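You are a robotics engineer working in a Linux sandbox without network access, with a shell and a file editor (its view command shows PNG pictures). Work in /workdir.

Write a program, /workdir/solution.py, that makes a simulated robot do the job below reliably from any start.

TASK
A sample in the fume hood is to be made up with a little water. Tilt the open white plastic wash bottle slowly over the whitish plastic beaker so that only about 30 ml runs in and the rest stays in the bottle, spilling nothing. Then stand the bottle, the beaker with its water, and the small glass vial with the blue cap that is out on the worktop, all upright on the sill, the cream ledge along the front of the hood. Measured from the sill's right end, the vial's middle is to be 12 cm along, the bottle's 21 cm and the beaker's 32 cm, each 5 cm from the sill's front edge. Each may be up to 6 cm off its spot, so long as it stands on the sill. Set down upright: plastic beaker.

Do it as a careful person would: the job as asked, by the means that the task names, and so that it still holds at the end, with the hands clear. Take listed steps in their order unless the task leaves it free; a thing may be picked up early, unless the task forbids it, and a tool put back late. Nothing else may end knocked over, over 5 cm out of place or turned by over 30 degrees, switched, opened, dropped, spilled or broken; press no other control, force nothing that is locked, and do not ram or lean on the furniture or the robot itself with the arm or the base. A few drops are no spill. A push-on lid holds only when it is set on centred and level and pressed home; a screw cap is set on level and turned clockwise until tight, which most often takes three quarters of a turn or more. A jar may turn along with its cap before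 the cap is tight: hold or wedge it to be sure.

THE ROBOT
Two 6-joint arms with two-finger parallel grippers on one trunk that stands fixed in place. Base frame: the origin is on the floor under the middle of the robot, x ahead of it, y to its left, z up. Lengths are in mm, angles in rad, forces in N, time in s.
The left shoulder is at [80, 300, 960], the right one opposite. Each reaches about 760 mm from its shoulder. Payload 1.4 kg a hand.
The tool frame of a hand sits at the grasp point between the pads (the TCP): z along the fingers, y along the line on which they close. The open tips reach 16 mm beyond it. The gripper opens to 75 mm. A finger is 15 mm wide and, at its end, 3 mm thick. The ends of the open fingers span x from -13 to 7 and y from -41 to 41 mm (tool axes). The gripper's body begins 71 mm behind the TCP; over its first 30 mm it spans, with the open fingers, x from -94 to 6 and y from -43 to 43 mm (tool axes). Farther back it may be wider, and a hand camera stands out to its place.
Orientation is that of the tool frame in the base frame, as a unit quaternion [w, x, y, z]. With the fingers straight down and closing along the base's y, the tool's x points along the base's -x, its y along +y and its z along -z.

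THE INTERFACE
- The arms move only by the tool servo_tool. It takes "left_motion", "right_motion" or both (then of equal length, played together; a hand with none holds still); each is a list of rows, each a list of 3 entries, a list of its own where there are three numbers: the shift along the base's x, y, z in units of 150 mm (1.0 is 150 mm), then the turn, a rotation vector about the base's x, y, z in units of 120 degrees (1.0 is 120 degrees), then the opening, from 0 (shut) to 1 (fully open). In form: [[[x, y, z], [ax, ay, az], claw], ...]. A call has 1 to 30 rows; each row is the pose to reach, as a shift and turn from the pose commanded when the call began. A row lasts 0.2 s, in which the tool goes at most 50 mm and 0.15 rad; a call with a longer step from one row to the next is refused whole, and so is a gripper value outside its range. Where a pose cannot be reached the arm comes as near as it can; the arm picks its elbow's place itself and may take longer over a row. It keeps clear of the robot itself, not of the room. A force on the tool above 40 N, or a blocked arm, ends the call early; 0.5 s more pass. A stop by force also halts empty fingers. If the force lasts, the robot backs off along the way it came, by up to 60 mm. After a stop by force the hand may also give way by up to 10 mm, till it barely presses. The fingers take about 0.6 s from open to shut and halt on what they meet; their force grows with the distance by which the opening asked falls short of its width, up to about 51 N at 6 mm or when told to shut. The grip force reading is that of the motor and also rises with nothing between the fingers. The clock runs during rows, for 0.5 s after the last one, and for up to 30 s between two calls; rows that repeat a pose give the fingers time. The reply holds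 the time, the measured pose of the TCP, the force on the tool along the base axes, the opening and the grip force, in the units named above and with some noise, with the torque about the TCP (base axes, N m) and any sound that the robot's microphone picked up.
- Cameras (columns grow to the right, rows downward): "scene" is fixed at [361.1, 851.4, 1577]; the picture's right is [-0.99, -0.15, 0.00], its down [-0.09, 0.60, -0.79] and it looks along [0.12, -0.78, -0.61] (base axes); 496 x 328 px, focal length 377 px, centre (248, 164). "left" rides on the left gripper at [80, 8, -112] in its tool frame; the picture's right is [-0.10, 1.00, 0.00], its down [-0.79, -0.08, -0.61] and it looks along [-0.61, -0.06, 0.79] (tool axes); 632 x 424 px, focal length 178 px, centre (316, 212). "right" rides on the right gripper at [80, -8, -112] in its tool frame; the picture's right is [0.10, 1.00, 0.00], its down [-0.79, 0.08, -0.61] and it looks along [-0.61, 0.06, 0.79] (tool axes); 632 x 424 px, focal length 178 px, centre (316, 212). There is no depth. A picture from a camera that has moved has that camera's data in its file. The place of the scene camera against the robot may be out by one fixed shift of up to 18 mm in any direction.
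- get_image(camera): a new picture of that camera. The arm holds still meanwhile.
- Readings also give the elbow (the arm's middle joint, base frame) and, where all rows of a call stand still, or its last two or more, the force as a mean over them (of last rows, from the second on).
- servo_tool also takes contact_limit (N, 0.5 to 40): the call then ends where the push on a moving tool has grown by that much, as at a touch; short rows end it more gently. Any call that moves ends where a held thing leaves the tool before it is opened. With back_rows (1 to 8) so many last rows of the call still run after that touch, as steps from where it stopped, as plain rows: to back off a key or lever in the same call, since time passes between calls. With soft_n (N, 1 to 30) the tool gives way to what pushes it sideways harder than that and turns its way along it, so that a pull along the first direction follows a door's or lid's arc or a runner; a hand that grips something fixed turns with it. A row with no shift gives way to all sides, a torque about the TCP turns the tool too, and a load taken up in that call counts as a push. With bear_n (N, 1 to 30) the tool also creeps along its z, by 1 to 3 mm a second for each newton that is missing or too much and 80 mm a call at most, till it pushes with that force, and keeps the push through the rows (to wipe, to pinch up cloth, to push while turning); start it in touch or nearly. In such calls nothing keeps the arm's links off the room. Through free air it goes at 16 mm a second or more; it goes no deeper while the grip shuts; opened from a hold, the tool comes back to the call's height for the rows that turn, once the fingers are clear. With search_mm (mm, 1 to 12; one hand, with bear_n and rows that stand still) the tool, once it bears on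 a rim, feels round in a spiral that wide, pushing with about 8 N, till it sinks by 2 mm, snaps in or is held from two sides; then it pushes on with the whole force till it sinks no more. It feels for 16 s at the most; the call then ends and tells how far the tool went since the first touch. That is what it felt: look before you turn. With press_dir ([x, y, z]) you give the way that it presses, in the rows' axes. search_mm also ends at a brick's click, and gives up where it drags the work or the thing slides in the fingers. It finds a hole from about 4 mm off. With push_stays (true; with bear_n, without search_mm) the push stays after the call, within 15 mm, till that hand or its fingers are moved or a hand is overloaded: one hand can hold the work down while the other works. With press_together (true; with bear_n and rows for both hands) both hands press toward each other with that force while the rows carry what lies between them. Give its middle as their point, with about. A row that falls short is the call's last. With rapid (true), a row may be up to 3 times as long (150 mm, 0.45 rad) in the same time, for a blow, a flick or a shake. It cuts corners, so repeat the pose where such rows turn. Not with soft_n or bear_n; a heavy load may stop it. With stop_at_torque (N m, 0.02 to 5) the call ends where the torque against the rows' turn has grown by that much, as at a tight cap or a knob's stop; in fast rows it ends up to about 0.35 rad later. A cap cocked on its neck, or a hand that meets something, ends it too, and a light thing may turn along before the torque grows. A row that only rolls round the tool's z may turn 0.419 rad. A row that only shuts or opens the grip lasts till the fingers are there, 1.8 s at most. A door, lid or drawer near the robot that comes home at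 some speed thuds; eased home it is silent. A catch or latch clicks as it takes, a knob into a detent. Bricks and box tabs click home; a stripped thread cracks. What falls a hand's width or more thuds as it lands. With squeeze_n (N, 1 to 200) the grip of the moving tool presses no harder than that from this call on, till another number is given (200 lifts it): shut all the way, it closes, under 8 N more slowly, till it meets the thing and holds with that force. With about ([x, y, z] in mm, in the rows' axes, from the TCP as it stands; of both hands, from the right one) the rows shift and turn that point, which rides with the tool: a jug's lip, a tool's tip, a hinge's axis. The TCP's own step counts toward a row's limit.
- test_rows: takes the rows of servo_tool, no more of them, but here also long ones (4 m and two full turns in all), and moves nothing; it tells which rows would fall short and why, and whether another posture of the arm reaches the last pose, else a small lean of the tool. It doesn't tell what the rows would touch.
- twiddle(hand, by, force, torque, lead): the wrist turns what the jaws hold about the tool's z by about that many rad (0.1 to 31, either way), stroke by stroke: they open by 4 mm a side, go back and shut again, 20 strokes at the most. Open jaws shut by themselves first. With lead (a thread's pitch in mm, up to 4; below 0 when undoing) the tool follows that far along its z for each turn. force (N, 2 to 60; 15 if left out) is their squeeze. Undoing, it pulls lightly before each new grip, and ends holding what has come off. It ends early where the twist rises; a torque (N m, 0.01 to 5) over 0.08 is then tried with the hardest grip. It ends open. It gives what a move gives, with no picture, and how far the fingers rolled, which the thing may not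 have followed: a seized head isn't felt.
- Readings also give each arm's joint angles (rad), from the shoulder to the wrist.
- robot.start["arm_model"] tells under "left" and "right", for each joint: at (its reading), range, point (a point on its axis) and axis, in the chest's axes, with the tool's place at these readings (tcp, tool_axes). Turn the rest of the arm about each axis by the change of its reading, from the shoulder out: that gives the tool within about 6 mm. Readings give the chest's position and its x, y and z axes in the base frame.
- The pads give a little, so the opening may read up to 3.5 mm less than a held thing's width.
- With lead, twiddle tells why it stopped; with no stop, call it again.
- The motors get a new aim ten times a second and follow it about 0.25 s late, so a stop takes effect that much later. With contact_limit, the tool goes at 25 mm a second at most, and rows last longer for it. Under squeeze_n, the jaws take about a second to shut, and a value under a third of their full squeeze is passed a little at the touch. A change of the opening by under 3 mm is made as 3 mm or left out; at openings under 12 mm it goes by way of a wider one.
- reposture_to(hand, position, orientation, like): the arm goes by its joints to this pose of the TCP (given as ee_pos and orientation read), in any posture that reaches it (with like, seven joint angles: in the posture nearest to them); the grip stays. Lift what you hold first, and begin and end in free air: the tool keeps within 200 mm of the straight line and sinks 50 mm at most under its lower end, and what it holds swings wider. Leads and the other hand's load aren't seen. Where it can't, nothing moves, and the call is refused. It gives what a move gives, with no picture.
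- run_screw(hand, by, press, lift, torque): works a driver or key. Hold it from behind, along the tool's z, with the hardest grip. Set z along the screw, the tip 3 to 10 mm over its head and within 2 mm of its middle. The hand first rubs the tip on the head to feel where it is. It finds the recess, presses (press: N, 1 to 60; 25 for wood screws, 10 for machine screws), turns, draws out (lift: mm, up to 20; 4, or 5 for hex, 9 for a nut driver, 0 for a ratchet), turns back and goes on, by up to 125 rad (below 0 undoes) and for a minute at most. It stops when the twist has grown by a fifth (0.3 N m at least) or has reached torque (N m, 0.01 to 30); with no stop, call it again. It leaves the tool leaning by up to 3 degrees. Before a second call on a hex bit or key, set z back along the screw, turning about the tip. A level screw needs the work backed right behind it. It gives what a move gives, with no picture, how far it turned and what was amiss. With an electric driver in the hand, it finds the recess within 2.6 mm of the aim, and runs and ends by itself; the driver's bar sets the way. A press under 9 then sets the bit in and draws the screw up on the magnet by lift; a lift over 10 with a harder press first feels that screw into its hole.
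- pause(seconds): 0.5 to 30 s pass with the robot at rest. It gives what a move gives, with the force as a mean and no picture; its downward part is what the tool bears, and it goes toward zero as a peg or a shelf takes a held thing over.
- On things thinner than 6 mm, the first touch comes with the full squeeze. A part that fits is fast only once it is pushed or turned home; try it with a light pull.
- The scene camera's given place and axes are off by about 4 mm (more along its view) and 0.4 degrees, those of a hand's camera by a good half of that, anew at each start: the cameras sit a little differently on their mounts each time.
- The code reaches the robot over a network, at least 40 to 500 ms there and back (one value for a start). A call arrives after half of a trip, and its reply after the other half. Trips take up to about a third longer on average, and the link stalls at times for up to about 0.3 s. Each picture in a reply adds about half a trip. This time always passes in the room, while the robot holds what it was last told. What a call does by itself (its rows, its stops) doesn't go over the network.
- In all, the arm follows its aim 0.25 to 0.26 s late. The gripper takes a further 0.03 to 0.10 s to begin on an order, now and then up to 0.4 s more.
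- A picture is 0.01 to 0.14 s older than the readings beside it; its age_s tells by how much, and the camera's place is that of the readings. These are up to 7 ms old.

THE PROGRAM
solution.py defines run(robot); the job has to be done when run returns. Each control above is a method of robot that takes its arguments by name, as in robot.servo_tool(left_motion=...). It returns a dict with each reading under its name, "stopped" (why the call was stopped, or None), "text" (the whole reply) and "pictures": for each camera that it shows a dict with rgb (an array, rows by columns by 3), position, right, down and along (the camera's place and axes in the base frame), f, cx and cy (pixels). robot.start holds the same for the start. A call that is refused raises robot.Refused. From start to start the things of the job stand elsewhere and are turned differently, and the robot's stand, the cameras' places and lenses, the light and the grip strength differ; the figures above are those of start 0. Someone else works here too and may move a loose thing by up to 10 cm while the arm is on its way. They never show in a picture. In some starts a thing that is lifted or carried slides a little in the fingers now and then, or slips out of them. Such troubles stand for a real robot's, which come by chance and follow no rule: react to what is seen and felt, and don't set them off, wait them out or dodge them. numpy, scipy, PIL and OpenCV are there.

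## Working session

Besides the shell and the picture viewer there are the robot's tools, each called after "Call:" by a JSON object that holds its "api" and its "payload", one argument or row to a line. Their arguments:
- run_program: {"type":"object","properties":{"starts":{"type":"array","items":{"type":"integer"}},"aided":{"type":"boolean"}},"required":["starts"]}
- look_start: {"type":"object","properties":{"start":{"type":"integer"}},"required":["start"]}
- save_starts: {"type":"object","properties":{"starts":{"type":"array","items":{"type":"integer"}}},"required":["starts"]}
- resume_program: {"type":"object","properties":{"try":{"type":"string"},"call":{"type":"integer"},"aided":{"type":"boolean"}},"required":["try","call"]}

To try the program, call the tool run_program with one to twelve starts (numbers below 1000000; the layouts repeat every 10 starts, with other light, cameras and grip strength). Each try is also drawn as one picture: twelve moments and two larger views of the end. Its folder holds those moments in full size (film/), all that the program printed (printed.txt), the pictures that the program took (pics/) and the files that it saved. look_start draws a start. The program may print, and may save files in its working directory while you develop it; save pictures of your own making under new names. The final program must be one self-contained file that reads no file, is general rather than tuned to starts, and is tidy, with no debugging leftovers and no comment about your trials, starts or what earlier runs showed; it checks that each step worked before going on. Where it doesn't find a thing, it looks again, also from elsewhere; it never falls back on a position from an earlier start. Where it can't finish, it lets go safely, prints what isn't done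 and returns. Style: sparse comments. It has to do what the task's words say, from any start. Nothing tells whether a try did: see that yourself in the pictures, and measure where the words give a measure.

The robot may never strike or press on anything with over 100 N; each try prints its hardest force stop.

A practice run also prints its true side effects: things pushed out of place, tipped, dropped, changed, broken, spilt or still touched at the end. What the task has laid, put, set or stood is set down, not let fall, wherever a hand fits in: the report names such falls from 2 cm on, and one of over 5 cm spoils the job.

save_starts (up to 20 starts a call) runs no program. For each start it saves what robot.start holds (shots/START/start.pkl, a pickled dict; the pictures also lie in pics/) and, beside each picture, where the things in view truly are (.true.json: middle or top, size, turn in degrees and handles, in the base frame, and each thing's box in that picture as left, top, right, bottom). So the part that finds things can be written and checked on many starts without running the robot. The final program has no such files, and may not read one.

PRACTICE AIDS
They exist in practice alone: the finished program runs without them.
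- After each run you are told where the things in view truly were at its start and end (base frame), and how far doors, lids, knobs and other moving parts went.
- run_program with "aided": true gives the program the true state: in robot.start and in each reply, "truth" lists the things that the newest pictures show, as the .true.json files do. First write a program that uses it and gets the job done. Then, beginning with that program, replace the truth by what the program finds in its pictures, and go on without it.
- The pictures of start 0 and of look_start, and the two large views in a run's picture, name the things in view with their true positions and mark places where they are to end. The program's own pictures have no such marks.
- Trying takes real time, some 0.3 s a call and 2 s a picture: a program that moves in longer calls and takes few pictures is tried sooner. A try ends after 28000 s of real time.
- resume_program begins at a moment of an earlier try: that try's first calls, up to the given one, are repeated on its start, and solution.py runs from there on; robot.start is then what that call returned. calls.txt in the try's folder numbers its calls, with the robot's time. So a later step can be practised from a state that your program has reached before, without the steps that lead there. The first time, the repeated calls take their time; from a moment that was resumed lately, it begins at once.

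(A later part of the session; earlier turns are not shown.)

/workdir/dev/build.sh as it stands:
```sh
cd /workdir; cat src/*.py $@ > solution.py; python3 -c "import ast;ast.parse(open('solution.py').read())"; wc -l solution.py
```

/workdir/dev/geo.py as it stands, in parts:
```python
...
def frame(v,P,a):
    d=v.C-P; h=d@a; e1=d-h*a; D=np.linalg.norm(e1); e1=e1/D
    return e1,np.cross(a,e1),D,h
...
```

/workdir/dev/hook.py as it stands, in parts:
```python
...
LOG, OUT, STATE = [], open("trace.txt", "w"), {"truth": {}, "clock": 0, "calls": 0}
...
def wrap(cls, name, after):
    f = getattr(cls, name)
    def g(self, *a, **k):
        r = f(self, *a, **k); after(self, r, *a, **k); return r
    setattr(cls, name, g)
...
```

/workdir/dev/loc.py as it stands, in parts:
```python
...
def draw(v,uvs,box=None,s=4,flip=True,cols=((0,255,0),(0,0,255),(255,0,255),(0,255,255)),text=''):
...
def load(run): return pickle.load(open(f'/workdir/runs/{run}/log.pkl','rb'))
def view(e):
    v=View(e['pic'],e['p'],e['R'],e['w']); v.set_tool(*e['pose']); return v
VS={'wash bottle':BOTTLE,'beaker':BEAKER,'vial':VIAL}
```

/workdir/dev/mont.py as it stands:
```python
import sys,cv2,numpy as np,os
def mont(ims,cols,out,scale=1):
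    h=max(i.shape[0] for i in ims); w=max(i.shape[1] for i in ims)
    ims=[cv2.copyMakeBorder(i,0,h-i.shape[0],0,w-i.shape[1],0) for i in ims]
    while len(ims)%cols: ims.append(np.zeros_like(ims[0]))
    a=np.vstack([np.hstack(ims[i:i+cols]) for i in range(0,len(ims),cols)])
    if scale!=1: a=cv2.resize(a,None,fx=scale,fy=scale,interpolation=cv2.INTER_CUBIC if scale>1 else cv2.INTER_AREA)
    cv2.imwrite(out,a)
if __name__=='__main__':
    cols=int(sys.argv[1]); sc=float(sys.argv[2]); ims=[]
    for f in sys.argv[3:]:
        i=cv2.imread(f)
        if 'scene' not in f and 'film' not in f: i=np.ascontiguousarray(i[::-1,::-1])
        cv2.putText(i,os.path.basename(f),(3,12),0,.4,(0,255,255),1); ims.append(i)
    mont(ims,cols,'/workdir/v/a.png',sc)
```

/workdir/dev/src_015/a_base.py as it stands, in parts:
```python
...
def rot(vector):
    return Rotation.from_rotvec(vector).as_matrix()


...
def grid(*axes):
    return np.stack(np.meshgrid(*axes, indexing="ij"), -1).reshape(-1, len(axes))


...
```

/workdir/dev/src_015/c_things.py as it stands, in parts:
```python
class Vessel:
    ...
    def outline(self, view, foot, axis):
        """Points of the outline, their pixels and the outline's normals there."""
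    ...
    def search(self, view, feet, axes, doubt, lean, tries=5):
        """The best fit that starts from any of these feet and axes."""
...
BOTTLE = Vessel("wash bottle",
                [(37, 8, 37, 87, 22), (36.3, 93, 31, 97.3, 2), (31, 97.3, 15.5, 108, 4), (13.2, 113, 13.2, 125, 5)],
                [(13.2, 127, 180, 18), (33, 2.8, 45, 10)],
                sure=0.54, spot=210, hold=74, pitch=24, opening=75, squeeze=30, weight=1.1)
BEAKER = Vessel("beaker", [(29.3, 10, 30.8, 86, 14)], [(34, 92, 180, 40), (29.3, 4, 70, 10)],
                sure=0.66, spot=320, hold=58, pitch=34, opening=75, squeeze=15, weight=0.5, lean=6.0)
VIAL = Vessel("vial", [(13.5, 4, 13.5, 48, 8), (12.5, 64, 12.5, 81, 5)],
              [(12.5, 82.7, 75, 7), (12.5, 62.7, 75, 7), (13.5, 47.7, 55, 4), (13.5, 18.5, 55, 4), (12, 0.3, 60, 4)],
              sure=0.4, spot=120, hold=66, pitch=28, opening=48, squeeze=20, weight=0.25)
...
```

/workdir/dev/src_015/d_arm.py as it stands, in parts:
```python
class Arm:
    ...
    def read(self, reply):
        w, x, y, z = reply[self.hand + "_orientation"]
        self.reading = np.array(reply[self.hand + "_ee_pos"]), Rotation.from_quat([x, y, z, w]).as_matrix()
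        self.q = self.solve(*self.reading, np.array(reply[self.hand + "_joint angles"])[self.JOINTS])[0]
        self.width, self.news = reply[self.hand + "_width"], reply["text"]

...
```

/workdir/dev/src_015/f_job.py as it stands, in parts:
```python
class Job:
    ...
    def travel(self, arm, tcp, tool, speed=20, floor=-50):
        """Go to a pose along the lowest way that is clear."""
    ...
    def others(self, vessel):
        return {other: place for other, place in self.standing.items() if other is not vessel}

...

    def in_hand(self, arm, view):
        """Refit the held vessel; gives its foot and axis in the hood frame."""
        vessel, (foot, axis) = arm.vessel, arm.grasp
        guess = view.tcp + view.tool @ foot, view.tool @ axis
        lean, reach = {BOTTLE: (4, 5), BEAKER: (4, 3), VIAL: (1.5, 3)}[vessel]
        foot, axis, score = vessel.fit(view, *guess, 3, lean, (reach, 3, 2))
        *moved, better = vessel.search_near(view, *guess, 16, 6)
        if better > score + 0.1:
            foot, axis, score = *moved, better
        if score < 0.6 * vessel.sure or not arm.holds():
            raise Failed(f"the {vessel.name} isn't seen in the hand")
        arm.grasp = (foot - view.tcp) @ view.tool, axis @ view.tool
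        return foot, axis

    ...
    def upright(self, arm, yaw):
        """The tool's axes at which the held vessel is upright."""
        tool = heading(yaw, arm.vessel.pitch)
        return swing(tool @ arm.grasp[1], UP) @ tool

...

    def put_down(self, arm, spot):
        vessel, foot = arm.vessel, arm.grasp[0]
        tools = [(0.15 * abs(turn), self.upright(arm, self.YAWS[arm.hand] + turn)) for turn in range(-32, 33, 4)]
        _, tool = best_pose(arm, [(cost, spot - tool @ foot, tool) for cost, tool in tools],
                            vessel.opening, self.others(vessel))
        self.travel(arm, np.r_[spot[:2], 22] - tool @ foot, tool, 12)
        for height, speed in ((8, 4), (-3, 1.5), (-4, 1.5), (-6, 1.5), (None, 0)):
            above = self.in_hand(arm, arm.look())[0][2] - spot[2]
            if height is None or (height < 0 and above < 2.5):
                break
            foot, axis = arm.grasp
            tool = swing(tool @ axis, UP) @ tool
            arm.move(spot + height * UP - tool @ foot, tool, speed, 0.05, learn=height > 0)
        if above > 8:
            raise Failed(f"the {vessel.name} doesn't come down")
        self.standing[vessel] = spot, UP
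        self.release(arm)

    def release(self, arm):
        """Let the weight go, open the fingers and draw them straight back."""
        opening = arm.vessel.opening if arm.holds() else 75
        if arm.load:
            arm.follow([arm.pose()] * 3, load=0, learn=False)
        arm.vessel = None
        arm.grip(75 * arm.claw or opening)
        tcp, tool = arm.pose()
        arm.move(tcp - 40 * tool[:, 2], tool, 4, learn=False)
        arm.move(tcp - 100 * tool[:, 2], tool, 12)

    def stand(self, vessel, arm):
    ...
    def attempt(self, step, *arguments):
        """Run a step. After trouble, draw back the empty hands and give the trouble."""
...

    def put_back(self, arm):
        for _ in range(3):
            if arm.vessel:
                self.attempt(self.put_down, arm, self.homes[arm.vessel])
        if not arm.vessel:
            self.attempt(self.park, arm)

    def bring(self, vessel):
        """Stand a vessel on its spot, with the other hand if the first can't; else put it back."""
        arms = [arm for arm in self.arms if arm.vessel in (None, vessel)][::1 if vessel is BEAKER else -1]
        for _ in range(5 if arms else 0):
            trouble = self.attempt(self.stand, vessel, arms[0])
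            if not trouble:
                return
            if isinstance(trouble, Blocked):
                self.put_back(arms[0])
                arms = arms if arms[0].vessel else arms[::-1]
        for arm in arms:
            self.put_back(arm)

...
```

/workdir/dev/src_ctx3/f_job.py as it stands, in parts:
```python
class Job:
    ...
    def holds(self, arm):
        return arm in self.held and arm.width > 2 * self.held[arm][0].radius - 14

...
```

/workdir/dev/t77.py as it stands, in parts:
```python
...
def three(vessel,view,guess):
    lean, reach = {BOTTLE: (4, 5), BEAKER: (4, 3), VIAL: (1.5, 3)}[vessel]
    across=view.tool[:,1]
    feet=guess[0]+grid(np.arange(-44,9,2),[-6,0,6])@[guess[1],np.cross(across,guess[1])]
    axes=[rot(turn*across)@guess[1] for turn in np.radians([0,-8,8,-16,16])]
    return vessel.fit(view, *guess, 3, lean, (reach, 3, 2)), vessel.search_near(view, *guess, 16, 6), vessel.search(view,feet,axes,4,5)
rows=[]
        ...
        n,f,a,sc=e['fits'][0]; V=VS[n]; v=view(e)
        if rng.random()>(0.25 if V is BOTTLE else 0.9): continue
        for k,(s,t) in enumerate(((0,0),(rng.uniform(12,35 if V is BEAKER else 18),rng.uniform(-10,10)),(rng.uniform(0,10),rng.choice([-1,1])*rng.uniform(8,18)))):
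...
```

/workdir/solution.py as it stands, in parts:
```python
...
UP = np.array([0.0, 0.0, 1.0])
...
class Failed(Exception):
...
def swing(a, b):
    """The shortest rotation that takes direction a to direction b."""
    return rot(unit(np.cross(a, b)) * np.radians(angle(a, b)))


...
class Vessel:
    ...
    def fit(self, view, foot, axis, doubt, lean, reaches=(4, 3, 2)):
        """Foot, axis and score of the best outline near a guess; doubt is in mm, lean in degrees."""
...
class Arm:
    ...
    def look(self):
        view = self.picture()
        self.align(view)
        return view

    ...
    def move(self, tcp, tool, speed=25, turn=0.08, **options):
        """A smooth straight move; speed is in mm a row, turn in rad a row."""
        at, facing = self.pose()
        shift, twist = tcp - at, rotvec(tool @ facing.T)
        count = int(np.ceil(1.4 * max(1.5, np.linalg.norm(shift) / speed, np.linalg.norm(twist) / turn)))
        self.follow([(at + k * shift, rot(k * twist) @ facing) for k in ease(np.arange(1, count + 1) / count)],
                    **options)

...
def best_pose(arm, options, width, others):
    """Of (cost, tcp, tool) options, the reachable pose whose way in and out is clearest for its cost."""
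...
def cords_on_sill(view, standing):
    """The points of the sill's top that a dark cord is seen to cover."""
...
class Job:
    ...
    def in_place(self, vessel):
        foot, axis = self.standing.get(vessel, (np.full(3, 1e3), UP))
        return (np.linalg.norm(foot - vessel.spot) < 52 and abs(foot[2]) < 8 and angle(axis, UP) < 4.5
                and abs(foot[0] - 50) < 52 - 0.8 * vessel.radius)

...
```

```bash
cd /workdir && ls v/t77* && cat > dev/t78.py <<'E'
import pickle,numpy as np
rows=sum((pickle.load(open('/workdir/v/t77_%s.pkl'%k,'rb')) for k in ('014','015')),[])
for n in ('wash bottle','beaker','vial'):
    for k in range(3):
        R=np.array([r[5] for r in rows if r[2]==n and r[3]==k]); out=[]
        for name,pen in (('old',[0,.1,9]),('slid.1',[0,9,.1]),('slid.13',[0,9,.13]),('slid.06',[0,9,.06]),('both',[0,.1,.1]),('rel',None)):
            if pen: s=R[:,:,3]-np.array(pen)
            else: s=R[:,:,3]-np.array([0,9,0])-0.12*np.clip(R[:,:,4]/6,0,1)
            b=R[np.arange(len(R)),s.argmax(1)]
            out.append('%s: %d/%d/%d (%.0f)'%(name,(b[:,0]>5).sum(),(b[:,1]>4).sum(),(b[:,2]>4).sum(),b[:,0].max()))
        print(n,k,len(R),' | '.join(out))
for r in rows:
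    R=np.array(r[5])
    if r[2]=='vial' and r[3]==0 and R[2,3]>R[0,3]+0.08 or r[2]=='beaker' and R[0,3]+0.1>R[2,3] and R[0,0]>5: print(r[:4],R[[0,2]].round(2).tolist())
E
python3 dev/t78.py
```

```text
v/t77_014.pkl
v/t77_015.pkl
wash bottle 0 109 old: 0/0/0 (4) | slid.1: 0/0/0 (4) | slid.13: 0/0/0 (4) | slid.06: 0/0/0 (5) | both: 0/0/0 (4) | rel: 0/0/0 (4)
wash bottle 1 109 old: 3/1/1 (14) | slid.1: 1/0/1 (6) | slid.13: 1/0/1 (6) | slid.06: 1/0/1 (6) | both: 2/0/1 (6) | rel: 1/0/1 (6)
wash bottle 2 109 old: 38/17/32 (24) | slid.1: 0/0/0 (4) | slid.13: 1/0/0 (5) | slid.06: 0/0/0 (4) | both: 2/0/0 (6) | rel: 0/0/0 (4)
beaker 0 58 old: 0/0/0 (1) | slid.1: 0/0/0 (1) | slid.13: 0/0/0 (1) | slid.06: 0/0/0 (3) | both: 0/0/0 (1) | rel: 0/0/0 (3)
beaker 1 58 old: 43/41/21 (40) | slid.1: 2/2/1 (34) | slid.13: 2/2/1 (34) | slid.06: 0/0/0 (2) | both: 2/2/1 (34) | rel: 0/0/0 (2)
beaker 2 58 old: 21/18/22 (35) | slid.1: 0/0/0 (3) | slid.13: 1/1/1 (10) | slid.06: 0/0/0 (3) | both: 1/1/1 (19) | rel: 0/0/0 (3)
vial 0 61 old: 0/0/0 (1) | slid.1: 2/0/2 (7) | slid.13: 0/0/1 (1) | slid.06: 5/0/8 (7) | both: 2/0/2 (7) | rel: 1/0/3 (6)
vial 1 61 old: 24/2/23 (20) | slid.1: 28/5/25 (30) | slid.13: 28/5/25 (30) | slid.06: 26/3/25 (30) | both: 24/2/22 (20) | rel: 25/2/24 (30)
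vial 2 61 old: 41/8/44 (21) | slid.1: 21/2/26 (34) | slid.13: 24/3/28 (34) | slid.06: 20/2/25 (34) | both: 23/2/26 (30) | rel: 19/3/24 (34)
('tart1018', 44, 'vial', 0) [[0.99, 0.05, 0.59, 0.48, 0.99], [5.72, 0.85, 3.9, 0.59, 5.72]]
('tart1119', 59, 'vial', 0) [[0.76, 0.1, 0.64, 0.67, 0.76], [7.18, 1.17, 5.39, 0.75, 7.18]]
('tart1119', 61, 'vial', 0) [[0.62, 0.07, 0.55, 0.54, 0.62], [6.85, 1.02, 5.58, 0.64, 6.85]]
('start513', 38, 'beaker', 1) [[34.3, 34.26, 8.75, 0.52, 2.63], [0.02, 0.01, 0.02, 0.59, 32.43]]
('start513', 39, 'beaker', 1) [[22.24, 22.13, 0.95, 0.46, 3.49], [0.1, 0.03, 0.06, 0.54, 23.48]]
('tart2019', 43, 'vial', 0) [[0.37, 0.01, 0.89, 0.61, 0.37], [5.77, 0.96, 9.93, 0.7, 5.77]]
('tart2672', 54, 'vial', 0) [[0.68, 0.18, 0.59, 0.52, 0.68], [1.29, 0.81, 5.33, 0.65, 1.29]]
('tart2906', 47, 'vial', 0) [[0.13, 0.05, 0.33, 0.53, 0.13], [1.82, 0.73, 5.02, 0.61, 1.82]]
('tart3139', 44, 'vial', 0) [[0.24, 0.01, 0.21, 0.6, 0.24], [3.67, 0.21, 2.81, 0.69, 3.67]]
```

```bash
cd /workdir && python3 - <<'E'
s=open('dev/t77.py').read()
s=s.replace("np.radians([0,-8,8,-16,16])]","lean*np.radians([0,-2,2,-4,4])]").replace("vessel.search(view,feet,axes,4,5)","vessel.search(view,feet,axes,4,lean)")
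s=s.replace("(0.25 if V is BOTTLE else 0.9)","(0.15 if V is BOTTLE else 0.9)")
open('dev/t77.py','w').write(s)
E
(python3 dev/t77.py 015 & python3 dev/t77.py 014; wait); python3 dev/t78.py
```

```text
wash bottle 0 70 old: 0/0/0 (1) | slid.1: 0/0/0 (1) | slid.13: 0/0/0 (1) | slid.06: 1/0/0 (8) | both: 0/0/0 (1) | rel: 0/0/0 (3)
wash bottle 1 70 old: 2/0/0 (6) | slid.1: 0/0/0 (4) | slid.13: 0/0/0 (4) | slid.06: 0/0/0 (4) | both: 1/0/0 (5) | rel: 0/0/0 (4)
wash bottle 2 70 old: 24/11/23 (20) | slid.1: 1/0/1 (5) | slid.13: 3/0/3 (7) | slid.06: 1/0/1 (5) | both: 1/0/1 (5) | rel: 0/0/0 (4)
beaker 0 57 old: 0/0/0 (2) | slid.1: 1/0/1 (18) | slid.13: 1/0/1 (18) | slid.06: 1/0/1 (18) | both: 1/0/1 (18) | rel: 1/0/1 (18)
beaker 1 57 old: 40/38/24 (39) | slid.1: 2/1/2 (18) | slid.13: 2/1/2 (18) | slid.06: 2/1/2 (18) | both: 2/1/2 (18) | rel: 2/1/2 (18)
beaker 2 57 old: 21/15/22 (23) | slid.1: 2/1/2 (18) | slid.13: 2/1/3 (18) | slid.06: 1/0/1 (18) | both: 2/1/2 (18) | rel: 1/0/1 (18)
vial 0 69 old: 0/0/0 (1) | slid.1: 1/0/3 (7) | slid.13: 0/0/1 (2) | slid.06: 9/0/14 (15) | both: 1/0/3 (7) | rel: 0/0/5 (3)
vial 1 69 old: 26/4/22 (21) | slid.1: 24/2/22 (21) | slid.13: 25/3/24 (21) | slid.06: 23/1/22 (21) | both: 23/2/16 (21) | rel: 24/2/22 (21)
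vial 2 69 old: 49/7/55 (18) | slid.1: 53/4/62 (19) | slid.13: 54/4/62 (19) | slid.06: 52/4/62 (19) | both: 44/4/54 (19) | rel: 50/3/61 (19)
('tart1018', 44, 'vial', 0) [[0.99, 0.05, 0.59, 0.48, 0.99], [6.87, 1.09, 5.01, 0.57, 6.87]]
('tart1119', 59, 'vial', 0) [[0.76, 0.1, 0.64, 0.67, 0.76], [7.41, 1.24, 5.63, 0.75, 7.41]]
('tart1119', 61, 'vial', 0) [[0.62, 0.07, 0.55, 0.54, 0.62], [6.64, 1.07, 5.16, 0.65, 6.64]]
('start614', 34, 'beaker', 2) [[9.43, 5.47, 11.03, 0.49, 4.39], [0.16, 0.11, 0.33, 0.59, 13.16]]
('start715', 45, 'vial', 0) [[0.37, 0.04, 0.29, 0.62, 0.37], [6.09, 0.82, 5.65, 0.71, 6.09]]
('tart2019', 43, 'vial', 0) [[0.37, 0.01, 0.89, 0.61, 0.37], [3.45, 0.46, 6.73, 0.73, 3.45]]
('tart2019', 44, 'vial', 0) [[0.08, 0.03, 0.17, 0.59, 0.08], [3.24, 0.51, 7.06, 0.68, 3.24]]
('tart2019', 45, 'vial', 0) [[0.34, 0.02, 0.34, 0.65, 0.34], [4.87, 0.57, 5.6, 0.74, 4.87]]
('tart2450', 45, 'vial', 0) [[0.62, 0.03, 0.78, 0.6, 0.62], [6.92, 1.22, 4.51, 0.68, 6.92]]
('tart2672', 54, 'vial', 0) [[0.68, 0.18, 0.59, 0.52, 0.68], [1.96, 0.78, 5.9, 0.65, 1.96]]
('tart2906', 47, 'vial', 0) [[0.13, 0.05, 0.33, 0.53, 0.13], [1.96, 0.86, 6.21, 0.62, 1.96]]
```

```bash
cd /workdir && cat > dev/t79.py <<'E'
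exec(open('/workdir/dev/loc.py').read())
rows=sum((pickle.load(open('/workdir/v/t77_%s.pkl'%k,'rb')) for k in ('014','015')),[])
for r in rows:
    R=np.array(r[5])
    if r[2]!='vial' and r[3]==0 and R[2,0]>5: print(r[:5],R[[0,2]].round(2).tolist())
E
python3 dev/t79.py
```

```text
('tart1322', 27, 'wash bottle', 0, np.float64(0.6845084830713514)) [[0.03, 0.02, 0.02, 0.69, 0.03], [7.86, 0.94, 3.57, 0.78, 7.86]]
('tart2234', 23, 'wash bottle', 0, np.float64(0.692496791278377)) [[0.13, 0.05, 0.09, 0.69, 0.13], [5.67, 0.96, 3.34, 0.75, 5.67]]
('tart2906', 61, 'beaker', 0, np.float64(0.4694954060853177)) [[2.03, 1.06, 2.68, 0.45, 2.03], [17.58, 3.25, 17.67, 0.87, 17.58]]
```

```bash
cd /workdir && cat > dev/t80.py <<'E'
exec(open('/workdir/dev/loc.py').read())
ims=[]
for run,i in (('015_start2906',61),('014_start1322',27),('015_start2019',43),('014_start1119',61)):
    e=load(run)[i]; v=view(e); n,f,a,sc=e['fits'][0]; V=VS[n]
    lean={BOTTLE:4,BEAKER:4,VIAL:1.5}[V]; across=v.tool[:,1]
    feet=f+grid(np.arange(-44,9,2),[-6,0,6])@[a,np.cross(across,a)]
    w=V.search(v,feet,[rot(t*across)@a for t in lean*np.radians([0,-2,2,-4,4])],4,lean)
    print(run,i,e['tag'],f,a,sc,w)
    uv=[V.outline(v,f,a)[1],V.outline(v,*w[:2])[1]]
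    ims.append(draw(v,uv,s=5 if V is VIAL else 2.2,text='%s %d'%(run,i)))
mont(ims,4,'/workdir/v/a.png')
E
python3 dev/t80.py
```

```text
015_start2906 61 put_back>put_down [144.1 292.6  -3.9] [-0.1 -0.1  1. ] 0.4694954060853177 (array([160.6, 287.2,  -6.7]), array([-0.3,  0. ,  0.9]), np.float64(0.8721668539145803))
014_start1322 27 volume [109.7 135.3  90.8] [0. 0. 1.] 0.6845084830713514 (array([109.6, 135.5,  92.8]), array([0., 0., 1.]), np.float64(0.7044128201741876))
015_start2019 43 put_down [ 52.8 117.2  24.3] [-0. -0.  1.] 0.6212417080781092 (array([ 49.8, 115.6,  24.6]), array([0.1, 0. , 1. ]), np.float64(0.7299212890837324))
014_start1119 61 put_down [ 51.3 121.3   1.6] [-0. -0.  1.] 0.5408470405999636 (array([ 57.3, 123.9,   2.8]), array([-0.1, -0. ,  1. ]), np.float64(0.6450877649062854))
```

View /workdir/v/a.png

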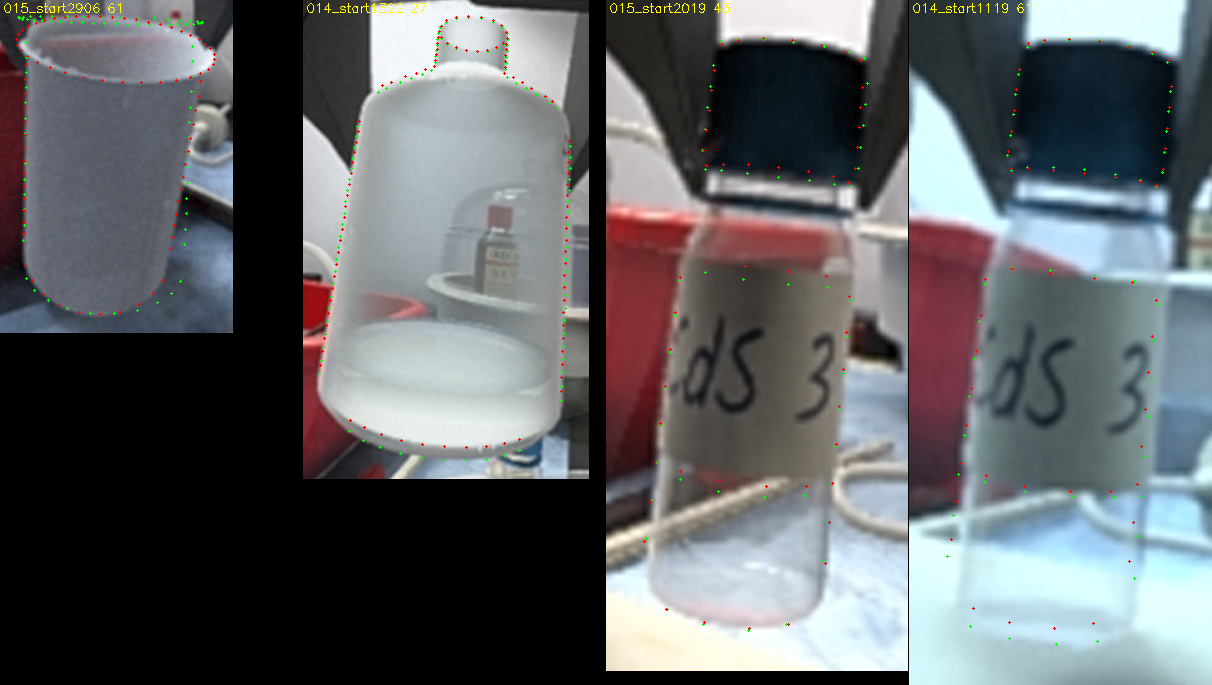

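```bash
cd /workdir && python3 - <<'E'
s=open('src/f_job.py').read()
old=s[s.index('    def in_hand('):s.index('        if score < 0.6 * vessel.sure or not arm.holds():')]
new='''    def in_hand(self, arm, view):
        """Refit the held vessel, which may have slid or turned; gives its foot and axis in the hood frame."""
        vessel, (foot, axis) = arm.vessel, arm.grasp
        foot, axis, pivot = view.tcp + view.tool @ foot, view.tool @ axis, view.tool[:, 1]
        lean, reach, margin = {BOTTLE: (4, 5, 0.1), BEAKER: (4, 3, 0.06), VIAL: (1.5, 3, 0.13)}[vessel]
        feet = foot + grid(np.arange(-44, 17, 2), np.arange(-12, 13, 6)) @ [axis, np.cross(pivot, axis)]
        axes = [rot(turn * pivot) @ axis for turn in lean * np.radians([0, -2, 2, -4, 4])]
        *moved, better = vessel.search(view, feet, axes, 4, lean)
        foot, axis, score = vessel.fit(view, foot, axis, 3, lean, (reach, 3, 2))
        if better > score + margin:
            foot, axis, score = *moved, better
'''
s=s.replace(old,new)
old=s[s.index('    def put_down('):s.index('    def release(')]
new='''    def put_down(self, arm, spot, watch=True):
        vessel, foot = arm.vessel, arm.grasp[0]
        tools = [(0.15 * abs(turn), self.upright(arm, self.YAWS[arm.hand] + turn)) for turn in range(-32, 33, 4)]
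        tcp, tool = best_pose(arm, [(cost, spot - tool @ foot, tool) for cost, tool in tools],
                              vessel.opening, self.others(vessel))
        self.travel(arm, np.r_[spot[:2], 22] - tool @ foot, tool, 12)
        if watch:
            self.lower(arm, spot, tool)
        else:
            arm.move(tcp - 2 * UP, tool, 1.5, learn=False)
        self.standing[vessel] = spot, UP
        self.release(arm)

    def lower(self, arm, spot, tool):
        """Bring the held vessel down in short steps till it is seen to stand."""
        for height, speed in ((8, 4), (-3, 1.5), (-4, 1.5), (-6, 1.5), (None, 0)):
            above = self.in_hand(arm, arm.look())[0][2] - spot[2]
            if height is None or (height < 0 and above < 2.5):
                break
            foot, axis = arm.grasp
            tool = swing(tool @ axis, UP) @ tool
            arm.move(spot + height * UP - tool @ foot, tool, speed, 0.05, learn=height > 0)
        if above > 8:
            raise Failed(f"the {arm.vessel.name} doesn't come down")

'''
s=s.replace(old,new)
old=s[s.index('    def put_back('):s.index('    def bring(')]
new='''    def put_back(self, arm):
        """Set a held vessel down where it came from, else on the sill; at last by its grasp as last seen."""
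        for at_home, watch in ((True, True), (True, True), (False, True), (True, False), (False, False)):
            if arm.vessel:
                spot = self.homes[arm.vessel] if at_home else self.spot(arm, arm.vessel)
                self.attempt(self.put_down, arm, spot, watch)
        if not arm.vessel:
            self.attempt(self.park, arm)

'''
s=s.replace(old,new)
open('src/f_job.py','w').write(s)
E
sh dev/build.sh dev/hook.py && python3 -c "import ast;ast.parse(open('solution.py').read())" && sed -n 60,75p runs/015_start2906/calls.txt | head -3; grep -n "survey\|look 2[0-9]" runs/015_start2906/trace.txt | cut -c1-120 | head -20
```

```text
1063 solution.py
60 139.2 s pause
61 139.4 s get_image
62 141.7 s servo_tool
6:[6 15s] move right survey>park 9 to [ -5. 130. 172.] miss [-1.5  0.5  0.1] [0.2 0.3 0.2] bias [ 2 -1 -2  3  3 -2] w 75
7:[7 15s] look 2 right pick>survey n 4 tcp [-13.6 135.7 173.7] jump [-7.1  5.2  1.6] [-0.1 -0.   0.1]
45:[32 64s] move left survey>park 7 to [-60. 490. 150.] miss [-1.1  0.2 -2.7] [-0.1  0.7  0.1] bias [-1  0 -2 -3 -1 -4] 
46:[33 64s] look 12 left tip>survey n 4 tcp [-68.3 484.1 149.4] jump [-7.3 -6.2  2.2] [-0.1  0.1  0.2]
81:[61 139s] look 20 right volume n 0 tcp [114.5 164.9 174.2] jump [0.1 0.1 0.2] [ 0.1 -0.  -0. ]
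85:[64 144s] look 21 right volume n 0 tcp [119.1 178.9 174. ] jump [-0.   0.1  0. ] [0. 0. 0.]
91:[66 149s] look 22 right put_down n 2 tcp [ 48.9 205.9 103. ] jump [ 0.5 -0.2  1.6] [-0.  -0.1 -0.1]
94:[68 151s] look 23 right put_down n 2 tcp [ 49.1 206.9  89.3] jump [ 0.3  0.5 -0.6] [-0.  -0.1  0. ]
97:[70 155s] look 24 right put_down n 2 tcp [ 49.8 207.9  83.2] jump [0.3 0.2 0.3] [-0. -0.  0.]
103:[75 166s] look 25 right  n 4 tcp [-38.3 185.6 126.9] jump [0.6 0.4 0.8] [ 0.1 -0.  -0. ]
106:[77 171s] move left survey>park 3 to [-60. 490. 150.] miss [ 2.7 -0.1  0.3] [ 0.1 -0.1 -0. ] bias [ 0 -5  2 -1 -2 -3
107:[78 171s] look 26 left pick>survey n 4 tcp [-57.6 489.3 150.4] jump [-0.3 -0.6  0.1] [-0.   0.  -0.1]
112:[80 178s] look 27 left pick n 2 tcp [ 54.2 324.2  84.4] jump [ 4.1 13.7 -3.3] [1.4 0.7 0. ]
115:[82 181s] look 28 left pick n 2 tcp [ 78.3 305.   77.7] jump [-0.8  0.6 -0.2] [ 0.1  0.1 -0. ]
118:[84 184s] look 29 left pick n 2 tcp [ 94.9 301.9  65.4] jump [-1.1  1.   0.2] [ 0.1  0.1 -0. ]
160:[125 251s] look 41 right pick>survey n 4 tcp [ -3.5 130.3 172.9] jump [-0.3 -0.1 -0.1] [ 0.2  0.1 -0.1]
197:[150 303s] look 51 right review>survey n 4 tcp [ -6.2 130.7 170.8] jump [-1.2 -0.  -0.1] [ 0.1  0.1 -0. ]
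200:[151 306s] move right survey>park 5 to [ 20. 200. 175.] miss [ 1.2 -0.   1.4] [ 0.1 -0.6 -0.2] bias [ 2  5 -7  7  3 
201:[152 306s] look 52 right review>survey n 3 tcp [ 21.9 199.4 177. ] jump [ 0.7 -0.6  0.6] [ 0.  0. -0.]
204:[153 310s] move right survey>park 8 to [ 10. 110. 165.] miss [-0.2 -0.1  0. ] [-0.1  0.   0.1] bias [ 1  4 -6  6  3 
```

Call:
{"api": "run_program", "payload": {
  "starts": [2906]
}}

```text
start 2906: the program ran to its end; ended at 372 s after 171 calls; force stops 0; side effects: none; picture: runs/016_start2906/film.png
truly, at the start (base frame, mm): wash bottle middle [548.0, -154.0, 960.0], turned -90.0 degrees; plastic beaker middle [537.0, 36.0, 946.0], turned -90.0 degrees; hood sill top [464.0, 150.0, 918.0], turned -90.0 degrees; sample vial middle [620.0, -140.0, 936.0], turned -90.0 degrees; pink sill note middle [448.0, 371.0, 917.0], turned -90.0 degrees; steel cannula middle [456.0, 425.0, 923.0], turned -83.0 degrees; nitrogen knob middle [365.0, -328.0, 1177.0], turned to 0.0 degrees (shut 0.0, open 180.0); water feed hose middle [585.0, 186.0, 997.0]; blue retort stand middle [628.0, 215.0, 1166.0], turned -90.0 degrees; foil collar middle [645.0, 397.0, 1045.0], turned -90.0 degrees; small joint clip middle [639.0, 432.0, 1064.0], turned -90.0 degrees; heating mantle middle [645.0, 397.0, 976.0], turned -90.0 degrees; rubber vacuum hose middle [571.0, 501.0, 1183.0]; side clamp jaw middle [674.0, 298.0, 1072.0], slid to -0.0 (shut -5.0, open 9.0); temperature probe middle [649.0, 442.0, 1099.0], turned -90.0 degrees; side clamp middle [677.0, 224.0, 1072.0], slid to -0.0 (shut -143.0, open 352.0)
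truly, at the end (base frame, mm): wash bottle middle [457.0, -55.0, 981.0], turned -88.0 degrees; plastic beaker middle [463.0, 30.0, 965.0], turned -114.0 degrees; hood sill top [464.0, 150.0, 918.0], turned -90.0 degrees; sample vial middle [460.0, -143.0, 958.0], turned -86.0 degrees; blue cap middle [460.0, -143.0, 991.0], turned -86.0 degrees; nitrogen knob middle [365.0, -328.0, 1177.0], turned to 0.0 degrees (shut 0.0, open 180.0); mantle socket switch middle [391.0, -310.0, 959.0], turned to -6.2 degrees (shut -8.0, open 8.0); pink sill note middle [448.0, 371.0, 917.0], turned -90.0 degrees; steel cannula middle [456.0, 425.0, 923.0], turned -83.0 degrees; mantle plug middle [389.0, -343.0, 944.0], turned -90.0 degrees; water feed hose middle [585.0, 186.0, 997.0]; mantle cord middle [467.0, -18.0, 850.0]; desiccator tube middle [502.0, -213.0, 848.0]; blue retort stand middle [628.0, 215.0, 1166.0], turned -90.0 degrees; stirrer knob middle [531.0, 448.0, 919.0], turned to 120.0 degrees (shut 0.0, open 240.0); red marker middle [597.0, -45.0, 903.0], turned -92.0 degrees
truly, parts that move: nitrogen knob turns from 0 (shut) to 180 (open) degrees: 0 at the start, 0 to 0 on the way, 0 at the end; side clamp jaw slides from -5 (shut) to 9 (open) mm: -0 at the start, -0 to -0 on the way, -0 at the end; side clamp slides from -143 (shut) to 352 (open) mm: -0 at the start, -0 to -0 on the way, -0 at the end; mantle socket switch turns from -8 (shut) to 8 (open) degrees: 8.6 at the start, -11.1 to 12.7 on the way, -6.2 at the end; stirrer knob turns from 0 (shut) to 240 (open) degrees: 120 at the start, 120 to 120 on the way, 120 at the end; mantle plus key slides from 0 (shut) to 2 (open) mm: -0 at the start, -0 to -0 on the way, -0 at the end; desiccator stopcock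 turns from 0 (shut) to 90 (open) degrees: 0 at the start, 0 to 0 on the way, 0 at the end; side clamp screw turns from 0 (shut) to 180 (open) degrees: 0 at the start, 0 to 0 on the way, 0 at the end
v 87.8 (4, 3.3) t 98.6 v 61.7 (8, 1.7) t 98.3 v 54.6 (4, 16.8) Done, with about 33 ml in the beaker.
```

```bash
cd /workdir && grep -n "level\|volume [0-9]\|tipped\|TROUBLE\|hand beaker\|grip\|>>" runs/016_start2906/trace.txt | cut -c1-170
```

```text
23:[16 35s] grip right 71.8 31.5
30:[21 42s] level 25.3 margin 1.5 | last 25.3 1.5
31:[22 46s] move right volume 8 to [140.7 105.  160.9] miss [ 0.  -0.7  0.3] [ 0.  -0.1 -0. ] bias [ 0 -1 -2 -3  4  0] w 71.8
32:[23 49s] move right volume 7 to [110.8 151.9 170.9] miss [ 0.2 -0.3 -1.1] [ 0.1 -0.2 -0.4] bias [-1  0 -8  3  0 -2] w 71.8
35:[25 51s] level 25.3 margin 2.8 | last 25.3 3.2
36:[26 54s] move right volume 3 to [114.5 165.5 170.6] miss [-0.5 -0.7  1.2] [-0.2  0.1  0. ] bias [-1  0 -4 -2  0 -1] w 71.8
39:[28 56s] level 25.3 margin 3.9 | last 25.3 1.8
40:[29 58s] move right volume 3 to [118.2 179.5 170.5] miss [-0.2 -1.3  1. ] [ 0.3 -0.3 -0. ] bias [  1   5 -11   3   2  -2] w 71.8
43:[31 61s] level 25.3 margin 3.3 | last 25.1 1.3
44:[31 61s] volume 87.8 poured 0.0
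71:[52 125s] tipped 98.6 [89.2 98.7]
74:[54 127s] level 18.7 margin 2.2 | last 18.7 2.2
75:[55 130s] move right volume 5 to [110.9 151.8 170.9] miss [-0.1 -0.8 -3.1] [-0.4  0.3 -0. ] bias [ 1 -1 -7  2  5  0] w 71.5
78:[57 132s] level 18.6 margin 1.6 | last 18.4 1.1
79:[58 135s] move right volume 3 to [114.6 165.8 170.7] miss [ 0.4 -1.   2.2] [ 0.  -0.4 -0.2] bias [ 1  1 -7  5  2  1] w 71.5
82:[60 137s] level 18.6 margin 1.5 | last 18.6 1.3
83:[61 140s] move right volume 3 to [117.9 179.4 170.4] miss [-0.  -0.2  2.9] [ 0.2 -0.3  0.1] bias [ 2  3 -5  4  3  1] w 71.5
86:[63 142s] level 18.6 margin 1.6 | last 18.9 1.4
87:[64 144s] move right volume 3 to [113.1 192.5 170.9] miss [ 0.7  0.7 -0.9] [ 0.2  0.2 -0.4] bias [ 1 -1 -2  2  0 -4] w 71.5
90:[66 146s] level 18.6 margin 1.6 | last 18.4 1.4
91:[67 149s] move right volume 3 to [121.3 174.4 170.1] miss [-1.5  0.2  1.3] [-0.2 -0.1  0.4] bias [ 0  3 -4  2  1  0] w 71.5
94:[69 151s] level 18.7 margin 1.7 | last 19.0 1.5
95:[70 154s] move right volume 3 to [116.7 153.5 170.4] miss [ 0.1  0.6 -0.5] [0.1 0.  0.2] bias [ 0  2 -4  3  3  0] w 71.5
98:[72 156s] level 18.7 margin 1.8 | last 18.8 1.0
99:[73 159s] move right volume 3 to [109.1 136.5 171.1] miss [-0.5  0.5 -0.1] [-0.1  0.3  0.2] bias [-1  1 -1 -3  5  1] w 71.5
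102:[75 161s] level 18.7 margin 1.7 | last 18.7 1.4
103:[75 161s] volume 61.7 poured 26.2
130:[95 220s] tipped 98.3 [93.1 99. ]
133:[97 223s] level 18.0 margin 5.6 | last 18.0 5.6
134:[98 226s] move right volume 6 to [112.6 151.9 172.9] miss [-0.4 -0.3  0.9] [ 0.1 -0.1 -0.1] bias [-2  3 -3  2 -1 -2] w 70.8
137:[100 228s] level 17.2 margin 15.9 | last 16.5 18.5
138:[101 231s] move right volume 3 to [113.  165.2 175.1] miss [ 0.4 -1.1  0.4] [ 0.1 -0.1 -0.2] bias [ 0  3 -3  3 -1 -2] w 70.8
141:[103 233s] level 17.0 margin 15.9 | last 16.7 1.7
142:[104 235s] move right volume 3 to [117.5 179.4 174.7] miss [ 0.  -0.6  0.9] [ 0.3 -0.3 -0. ] bias [ 1  7 -8  8  0 -3] w 70.8
145:[106 238s] level 16.9 margin 16.8 | last 16.5 1.4
146:[106 238s] volume 54.6 poured 33.3
158:[114 253s] grip right 75.0 0.1
180:[128 283s] grip left 64.9 15.4
184:[131 288s]     hand beaker [133.6 288.5  17.9] tilt 5.7 score 0.68 tool [ 5.7 -0.4  4.8] pitch 32.9 roll -2.1
188:[133 292s]     hand beaker [ 59.5 288.2  21.4] tilt 0.8 score 0.77 tool [ 5.8 -0.2  4.4] pitch 33.7 roll -2.1
191:[135 295s]     hand beaker [ 60.  288.6  11.4] tilt 0.4 score 0.79 tool [ 4.6 -0.   5.3] pitch 34.0 roll -2.4
194:[137 299s]     hand beaker [ 60.  287.6  -1.3] tilt 0.3 score 0.73 tool [ 4.  -0.2  6. ] pitch 33.8 roll -2.3
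196:[139 303s] grip left 74.8 0.0
218:[153 333s] grip right 24.4 17.3
234:[164 355s] grip right 48.3 0.1
```

```bash
cd /workdir && grep -n "hand wash\|level" runs/016_start2906/trace.txt | cut -c1-170 | sed -n 8,60p; cat > dev/t81.py <<'E'
exec(open('/workdir/dev/loc.py').read())
L=load(sys.argv[1]); ims=[]
for i in map(int,sys.argv[2:]):
    e=L[i]; v=view(e); n,f,a,sc=e['fits'][0]
    ims.append(draw(v,[VS[n].outline(v,f,a)[1]],s=2.2,text='%d %s'%(i,e['tag'])))
mont(ims,5,'/workdir/v/a.png')
E
grep "look" runs/016_start2906/trace.txt | grep "volume\|tip" | cut -c1-40 | tr '\n' ';'
```

```text
42:[31 61s]     hand wash bottle [110.2 175.2  93. ] tilt 6.6 score 0.69 tool [ 4.4 -1.6  2.8] pitch 25.0 roll -0.4
43:[31 61s] level 25.3 margin 3.3 | last 25.1 1.3
52:[35 67s]     hand wash bottle [107.8 186.8  87.1] tilt 0.3 score 0.68 tool [ 4.5 -1.4  2.5] pitch 25.3 roll -0.1
58:[39 81s]     hand wash bottle [187.3 181.2 134.9] tilt 79.9 score 0.74 tool [ 4.6 -2.5  1. ] pitch 26.1 roll -0.5
62:[42 89s]     hand wash bottle [187.1 177.7 138.8] tilt 89.6 score 0.73 tool [ 4.6 -2.2  1.6] pitch 25.7 roll -0.2
69:[49 108s]     hand wash bottle [186.  179.4 163.1] tilt 98.6 score 0.73 tool [ 4.8 -2.7  1.6] pitch 25.7 roll -0.3
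73:[54 127s]     hand wash bottle [109.7 189.3  87. ] tilt 0.5 score 0.65 tool [ 4.3 -1.5  2.3] pitch 25.3 roll -0.2
74:[54 127s] level 18.7 margin 2.2 | last 18.7 2.2
77:[57 132s]     hand wash bottle [109.8 148.8  89.3] tilt 1.4 score 0.65 tool [ 4.3 -1.6  2.4] pitch 25.3 roll -0.5
78:[57 132s] level 18.6 margin 1.6 | last 18.4 1.1
81:[60 137s]     hand wash bottle [111.1 162.3  94.1] tilt 3.8 score 0.66 tool [ 4.  -1.4  2.9] pitch 25.0 roll -0.4
82:[60 137s] level 18.6 margin 1.5 | last 18.6 1.3
85:[63 142s]     hand wash bottle [110.8 176.2  95.8] tilt 6.5 score 0.68 tool [ 4.4 -1.6  2.4] pitch 25.0 roll -0.4
86:[63 142s] level 18.6 margin 1.6 | last 18.9 1.4
89:[66 146s]     hand wash bottle [110.6 191.1  90.9] tilt 3.0 score 0.70 tool [ 4.3 -1.5  2.7] pitch 25.0 roll -0.3
90:[66 146s] level 18.6 margin 1.6 | last 18.4 1.4
93:[69 151s]     hand wash bottle [108.7 170.   93.6] tilt 9.0 score 0.74 tool [ 4.1 -1.7  2.5] pitch 25.1 roll -0.5
94:[69 151s] level 18.7 margin 1.7 | last 19.0 1.5
97:[72 156s]     hand wash bottle [110.3 150.8  91.4] tilt 5.6 score 0.67 tool [ 4.4 -1.6  2.6] pitch 25.2 roll -0.5
98:[72 156s] level 18.7 margin 1.8 | last 18.8 1.0
101:[75 161s]     hand wash bottle [108.7 135.5  91.6] tilt 0.5 score 0.66 tool [ 4.3 -1.7  2.5] pitch 25.0 roll -0.5
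102:[75 161s] level 18.7 margin 1.7 | last 18.7 1.4
111:[79 167s]     hand wash bottle [110.4 188.1  90.1] tilt 1.2 score 0.71 tool [ 4.6 -1.1  2.3] pitch 25.9 roll -0.5
117:[83 181s]     hand wash bottle [182.  183.5 138.8] tilt 84.7 score 0.69 tool [ 4.3 -1.9  1.6] pitch 25.2 roll -0.7
121:[86 189s]     hand wash bottle [183.5 183.1 149.4] tilt 93.1 score 0.73 tool [ 4.8 -2.4  1.8] pitch 25.9 roll -0.5
128:[92 204s]     hand wash bottle [184.7 182.7 164.1] tilt 98.3 score 0.74 tool [ 6.9 -2.4  0.9] pitch 27.7 roll -0.5
132:[97 223s]     hand wash bottle [107.1 195.3  83.7] tilt 1.7 score 0.65 tool [ 6.8 -1.1  2.1] pitch 27.8 roll -0.6
133:[97 223s] level 18.0 margin 5.6 | last 18.0 5.6
136:[100 228s]     hand wash bottle [114.1 150.8  90.8] tilt 0.5 score 0.66 tool [ 6.9 -1.3  6.5] pitch 28.4 roll -0.5
137:[100 228s] level 17.2 margin 15.9 | last 16.5 18.5
140:[103 233s]     hand wash bottle [109.6 162.   92.5] tilt 4.1 score 0.66 tool [ 7.1 -1.4  5.9] pitch 28.2 roll -0.4
141:[103 233s] level 17.0 margin 15.9 | last 16.7 1.7
144:[106 238s]     hand wash bottle [110.6 176.3  92.8] tilt 6.4 score 0.71 tool [ 7.2 -1.3  6.2] pitch 28.4 roll -0.4
145:[106 238s] level 16.9 margin 16.8 | last 16.5 1.4
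150:[108 242s]     hand wash bottle [ 52.  206.3  20. ] tilt 0.6 score 0.74 tool [ 7.6 -1.1  6.6] pitch 29.5 roll -0.5
153:[110 245s]     hand wash bottle [ 50.1 206.    7.9] tilt 0.2 score 0.75 tool [ 7.4 -1.   6.6] pitch 29.5 roll -0.5
156:[112 249s]     hand wash bottle [ 52.8 206.8   0.5] tilt 1.0 score 0.77 tool [ 7.4 -1.1  6.8] pitch 29.8 roll -0.4
[21 42s] look 8 right volume n 1 tcp [14;[25 51s] look 9 right volume n 0 tcp [11;[28 56s] look 10 right volume n 0 tcp [1;[31 61s] look 11 right volume n 0 tcp [1;[33 64s] look 12 left tip>survey n 4 tcp;[35 67s] look 13 right tip n 0 tcp [106.;[39 81s] look 14 right tip n 3 tcp [153.;[42 89s] look 15 right tip n 3 tcp [153.;[44 91s] look 16 left tip n 4 tcp [-66.5;[49 108s] look 17 right tip n 3 tcp [152;[54 127s] look 18 right volume n 1 tcp [;[57 132s] look 19 right volume n 0 tcp [;[60 137s] look 20 right volume n 0 tcp [;[63 142s] look 21 right volume n 1 tcp [;[66 146s] look 22 right volume n 0 tcp [;[69 151s] look 23 right volume n 0 tcp [;[72 156s] look 24 right volume n 0 tcp [;[75 161s] look 25 right volume n 0 tcp [;[77 163s] look 26 left tip>survey n 4 tc;[79 167s] look 27 right tip n 1 tcp [108;[83 181s] look 28 right tip n 3 tcp [149;[86 189s] look 29 right tip n 3 tcp [148;[88 191s] look 30 left tip n 4 tcp [-58.;[92 204s] look 31 right tip n 3 tcp [150;[97 223s] look 32 right volume n 1 tcp [;[100 228s] look 33 right volume n 0 tcp ;[103 233s] look 34 right volume n 0 tcp ;[106 238s] look 35 right volume n 0 tcp ;
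```

```bash
cd /workdir && cat > dev/mkresume.py <<'E'
exec(open('/workdir/dev/loc.py').read())
L=load('015_start2906'); e=L[32]; v=view(e); n,f,a,sc=e['fits'][-1]
st=pickle.load(open('/workdir/shots/6/start.pkl','rb'))
e2=L[33]; r=L[25]
cords=cords_on_sill(view(L[26]),{})
blind=sys.argv[1]=='blind'
open('/workdir/dev/hook_resume.py','w').write(open('/workdir/dev/hook.py').read()+f'''
def _run(robot):
    for k,val in {dict(arm_model=st["arm_model"], **{"chest position": list(map(float,st["chest position"]))})!r}.items(): robot.start.setdefault(k,val)
    job=Job(robot); l,r=job.left,job.right
    l.errors,l.origin,l.doubt=map(np.array,{[e2[k].tolist() for k in ("errors","origin","doubt")]})
    r.errors,r.origin,r.doubt=map(np.array,{[r[k].tolist() for k in ("errors","origin","doubt")]})
    l.vessel,l.grasp,l.claw,l.load=BEAKER,(np.array({((f-v.tcp)@v.tool).tolist()}),np.array({(a@v.tool).tolist()})),0.0,0.5
    job.homes[BEAKER]=np.array([134.9,287.9,-20.5]); job.standing[BOTTLE]=np.array([50.,207,0]),UP; job.standing[VIAL]=np.array([215.,120,-22]),UP
    job.cords[l].append(np.array({cords[::3].tolist()}))
    if {blind}:
        seen=Job.in_hand
        def fail(self,arm,view):
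            if arm.vessel is BEAKER and BEAKER not in job.standing and not STATE.get("free"): raise Failed("injected")
            return seen(self,arm,view)
        Job.in_hand=fail
        wrap(Job,"release",lambda s,r,arm: STATE.update(free=True))
    job.bring(BEAKER)
    print("after bring", l.vessel, job.standing.get(BEAKER))
    if not job.in_place(BEAKER): job.bring(BEAKER); print("after 2nd", l.vessel, job.standing.get(BEAKER))
''')
E
python3 dev/mkresume.py seen && sh dev/build.sh dev/hook_resume.py && python3 -c "import ast;ast.parse(open('solution.py').read())" && grep -c "array(" dev/hook_resume.py; tail -22 dev/hook_resume.py | cut -c1-160
```

```text
1082 solution.py
7
    try: _run(Spy(robot))
    except Exception: say(traceback.format_exc()); print(traceback.format_exc()[-600:])
    finally: pickle.dump(LOG, open("log.pkl", "wb"))

def _run(robot):
    for k,val in {'arm_model': {'left': {'at': [0.00157, 0.08133, 0.0, 1.52734, 1.54147, 1.57673, -0.00559], 'range': [[-2.58309, 3.01942], [-1.53589, 2.05949],
    job=Job(robot); l,r=job.left,job.right
    l.errors,l.origin,l.doubt=map(np.array,[[-0.018727636308136314, 0.006705718992631193, -0.0008775436343213504, -0.09318874970113754, -0.05511533793354792, -0
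    r.errors,r.origin,r.doubt=map(np.array,[[0.007015364753582916, 0.01971469931944685, -0.032338012589204435, 0.001858524237557422, 0.011823437955122085, -0.02
    l.vessel,l.grasp,l.claw,l.load=BEAKER,(np.array([57.14557280694164, 0.5617871455305836, 38.33253139159364]),np.array([-0.8367866084100144, -0.02272893033149
    job.homes[BEAKER]=np.array([134.9,287.9,-20.5]); job.standing[BOTTLE]=np.array([50.,207,0]),UP; job.standing[VIAL]=np.array([215.,120,-22]),UP
    job.cords[l].append(np.array([[6.0, 304.0, 3.0], [6.0, 310.0, 3.0], [8.0, 308.0, 3.0], [10.0, 306.0, 3.0], [12.0, 306.0, 3.0], [14.0, 304.0, 3.0], [16.0, 30
    if False:
        seen=Job.in_hand
        def fail(self,arm,view):
            if arm.vessel is BEAKER and BEAKER not in job.standing and not STATE.get("free"): raise Failed("injected")
            return seen(self,arm,view)
        Job.in_hand=fail
        wrap(Job,"release",lambda s,r,arm: STATE.update(free=True))
    job.bring(BEAKER)
    print("after bring", l.vessel, job.standing.get(BEAKER))
    if not job.in_place(BEAKER): job.bring(BEAKER); print("after 2nd", l.vessel, job.standing.get(BEAKER))
```

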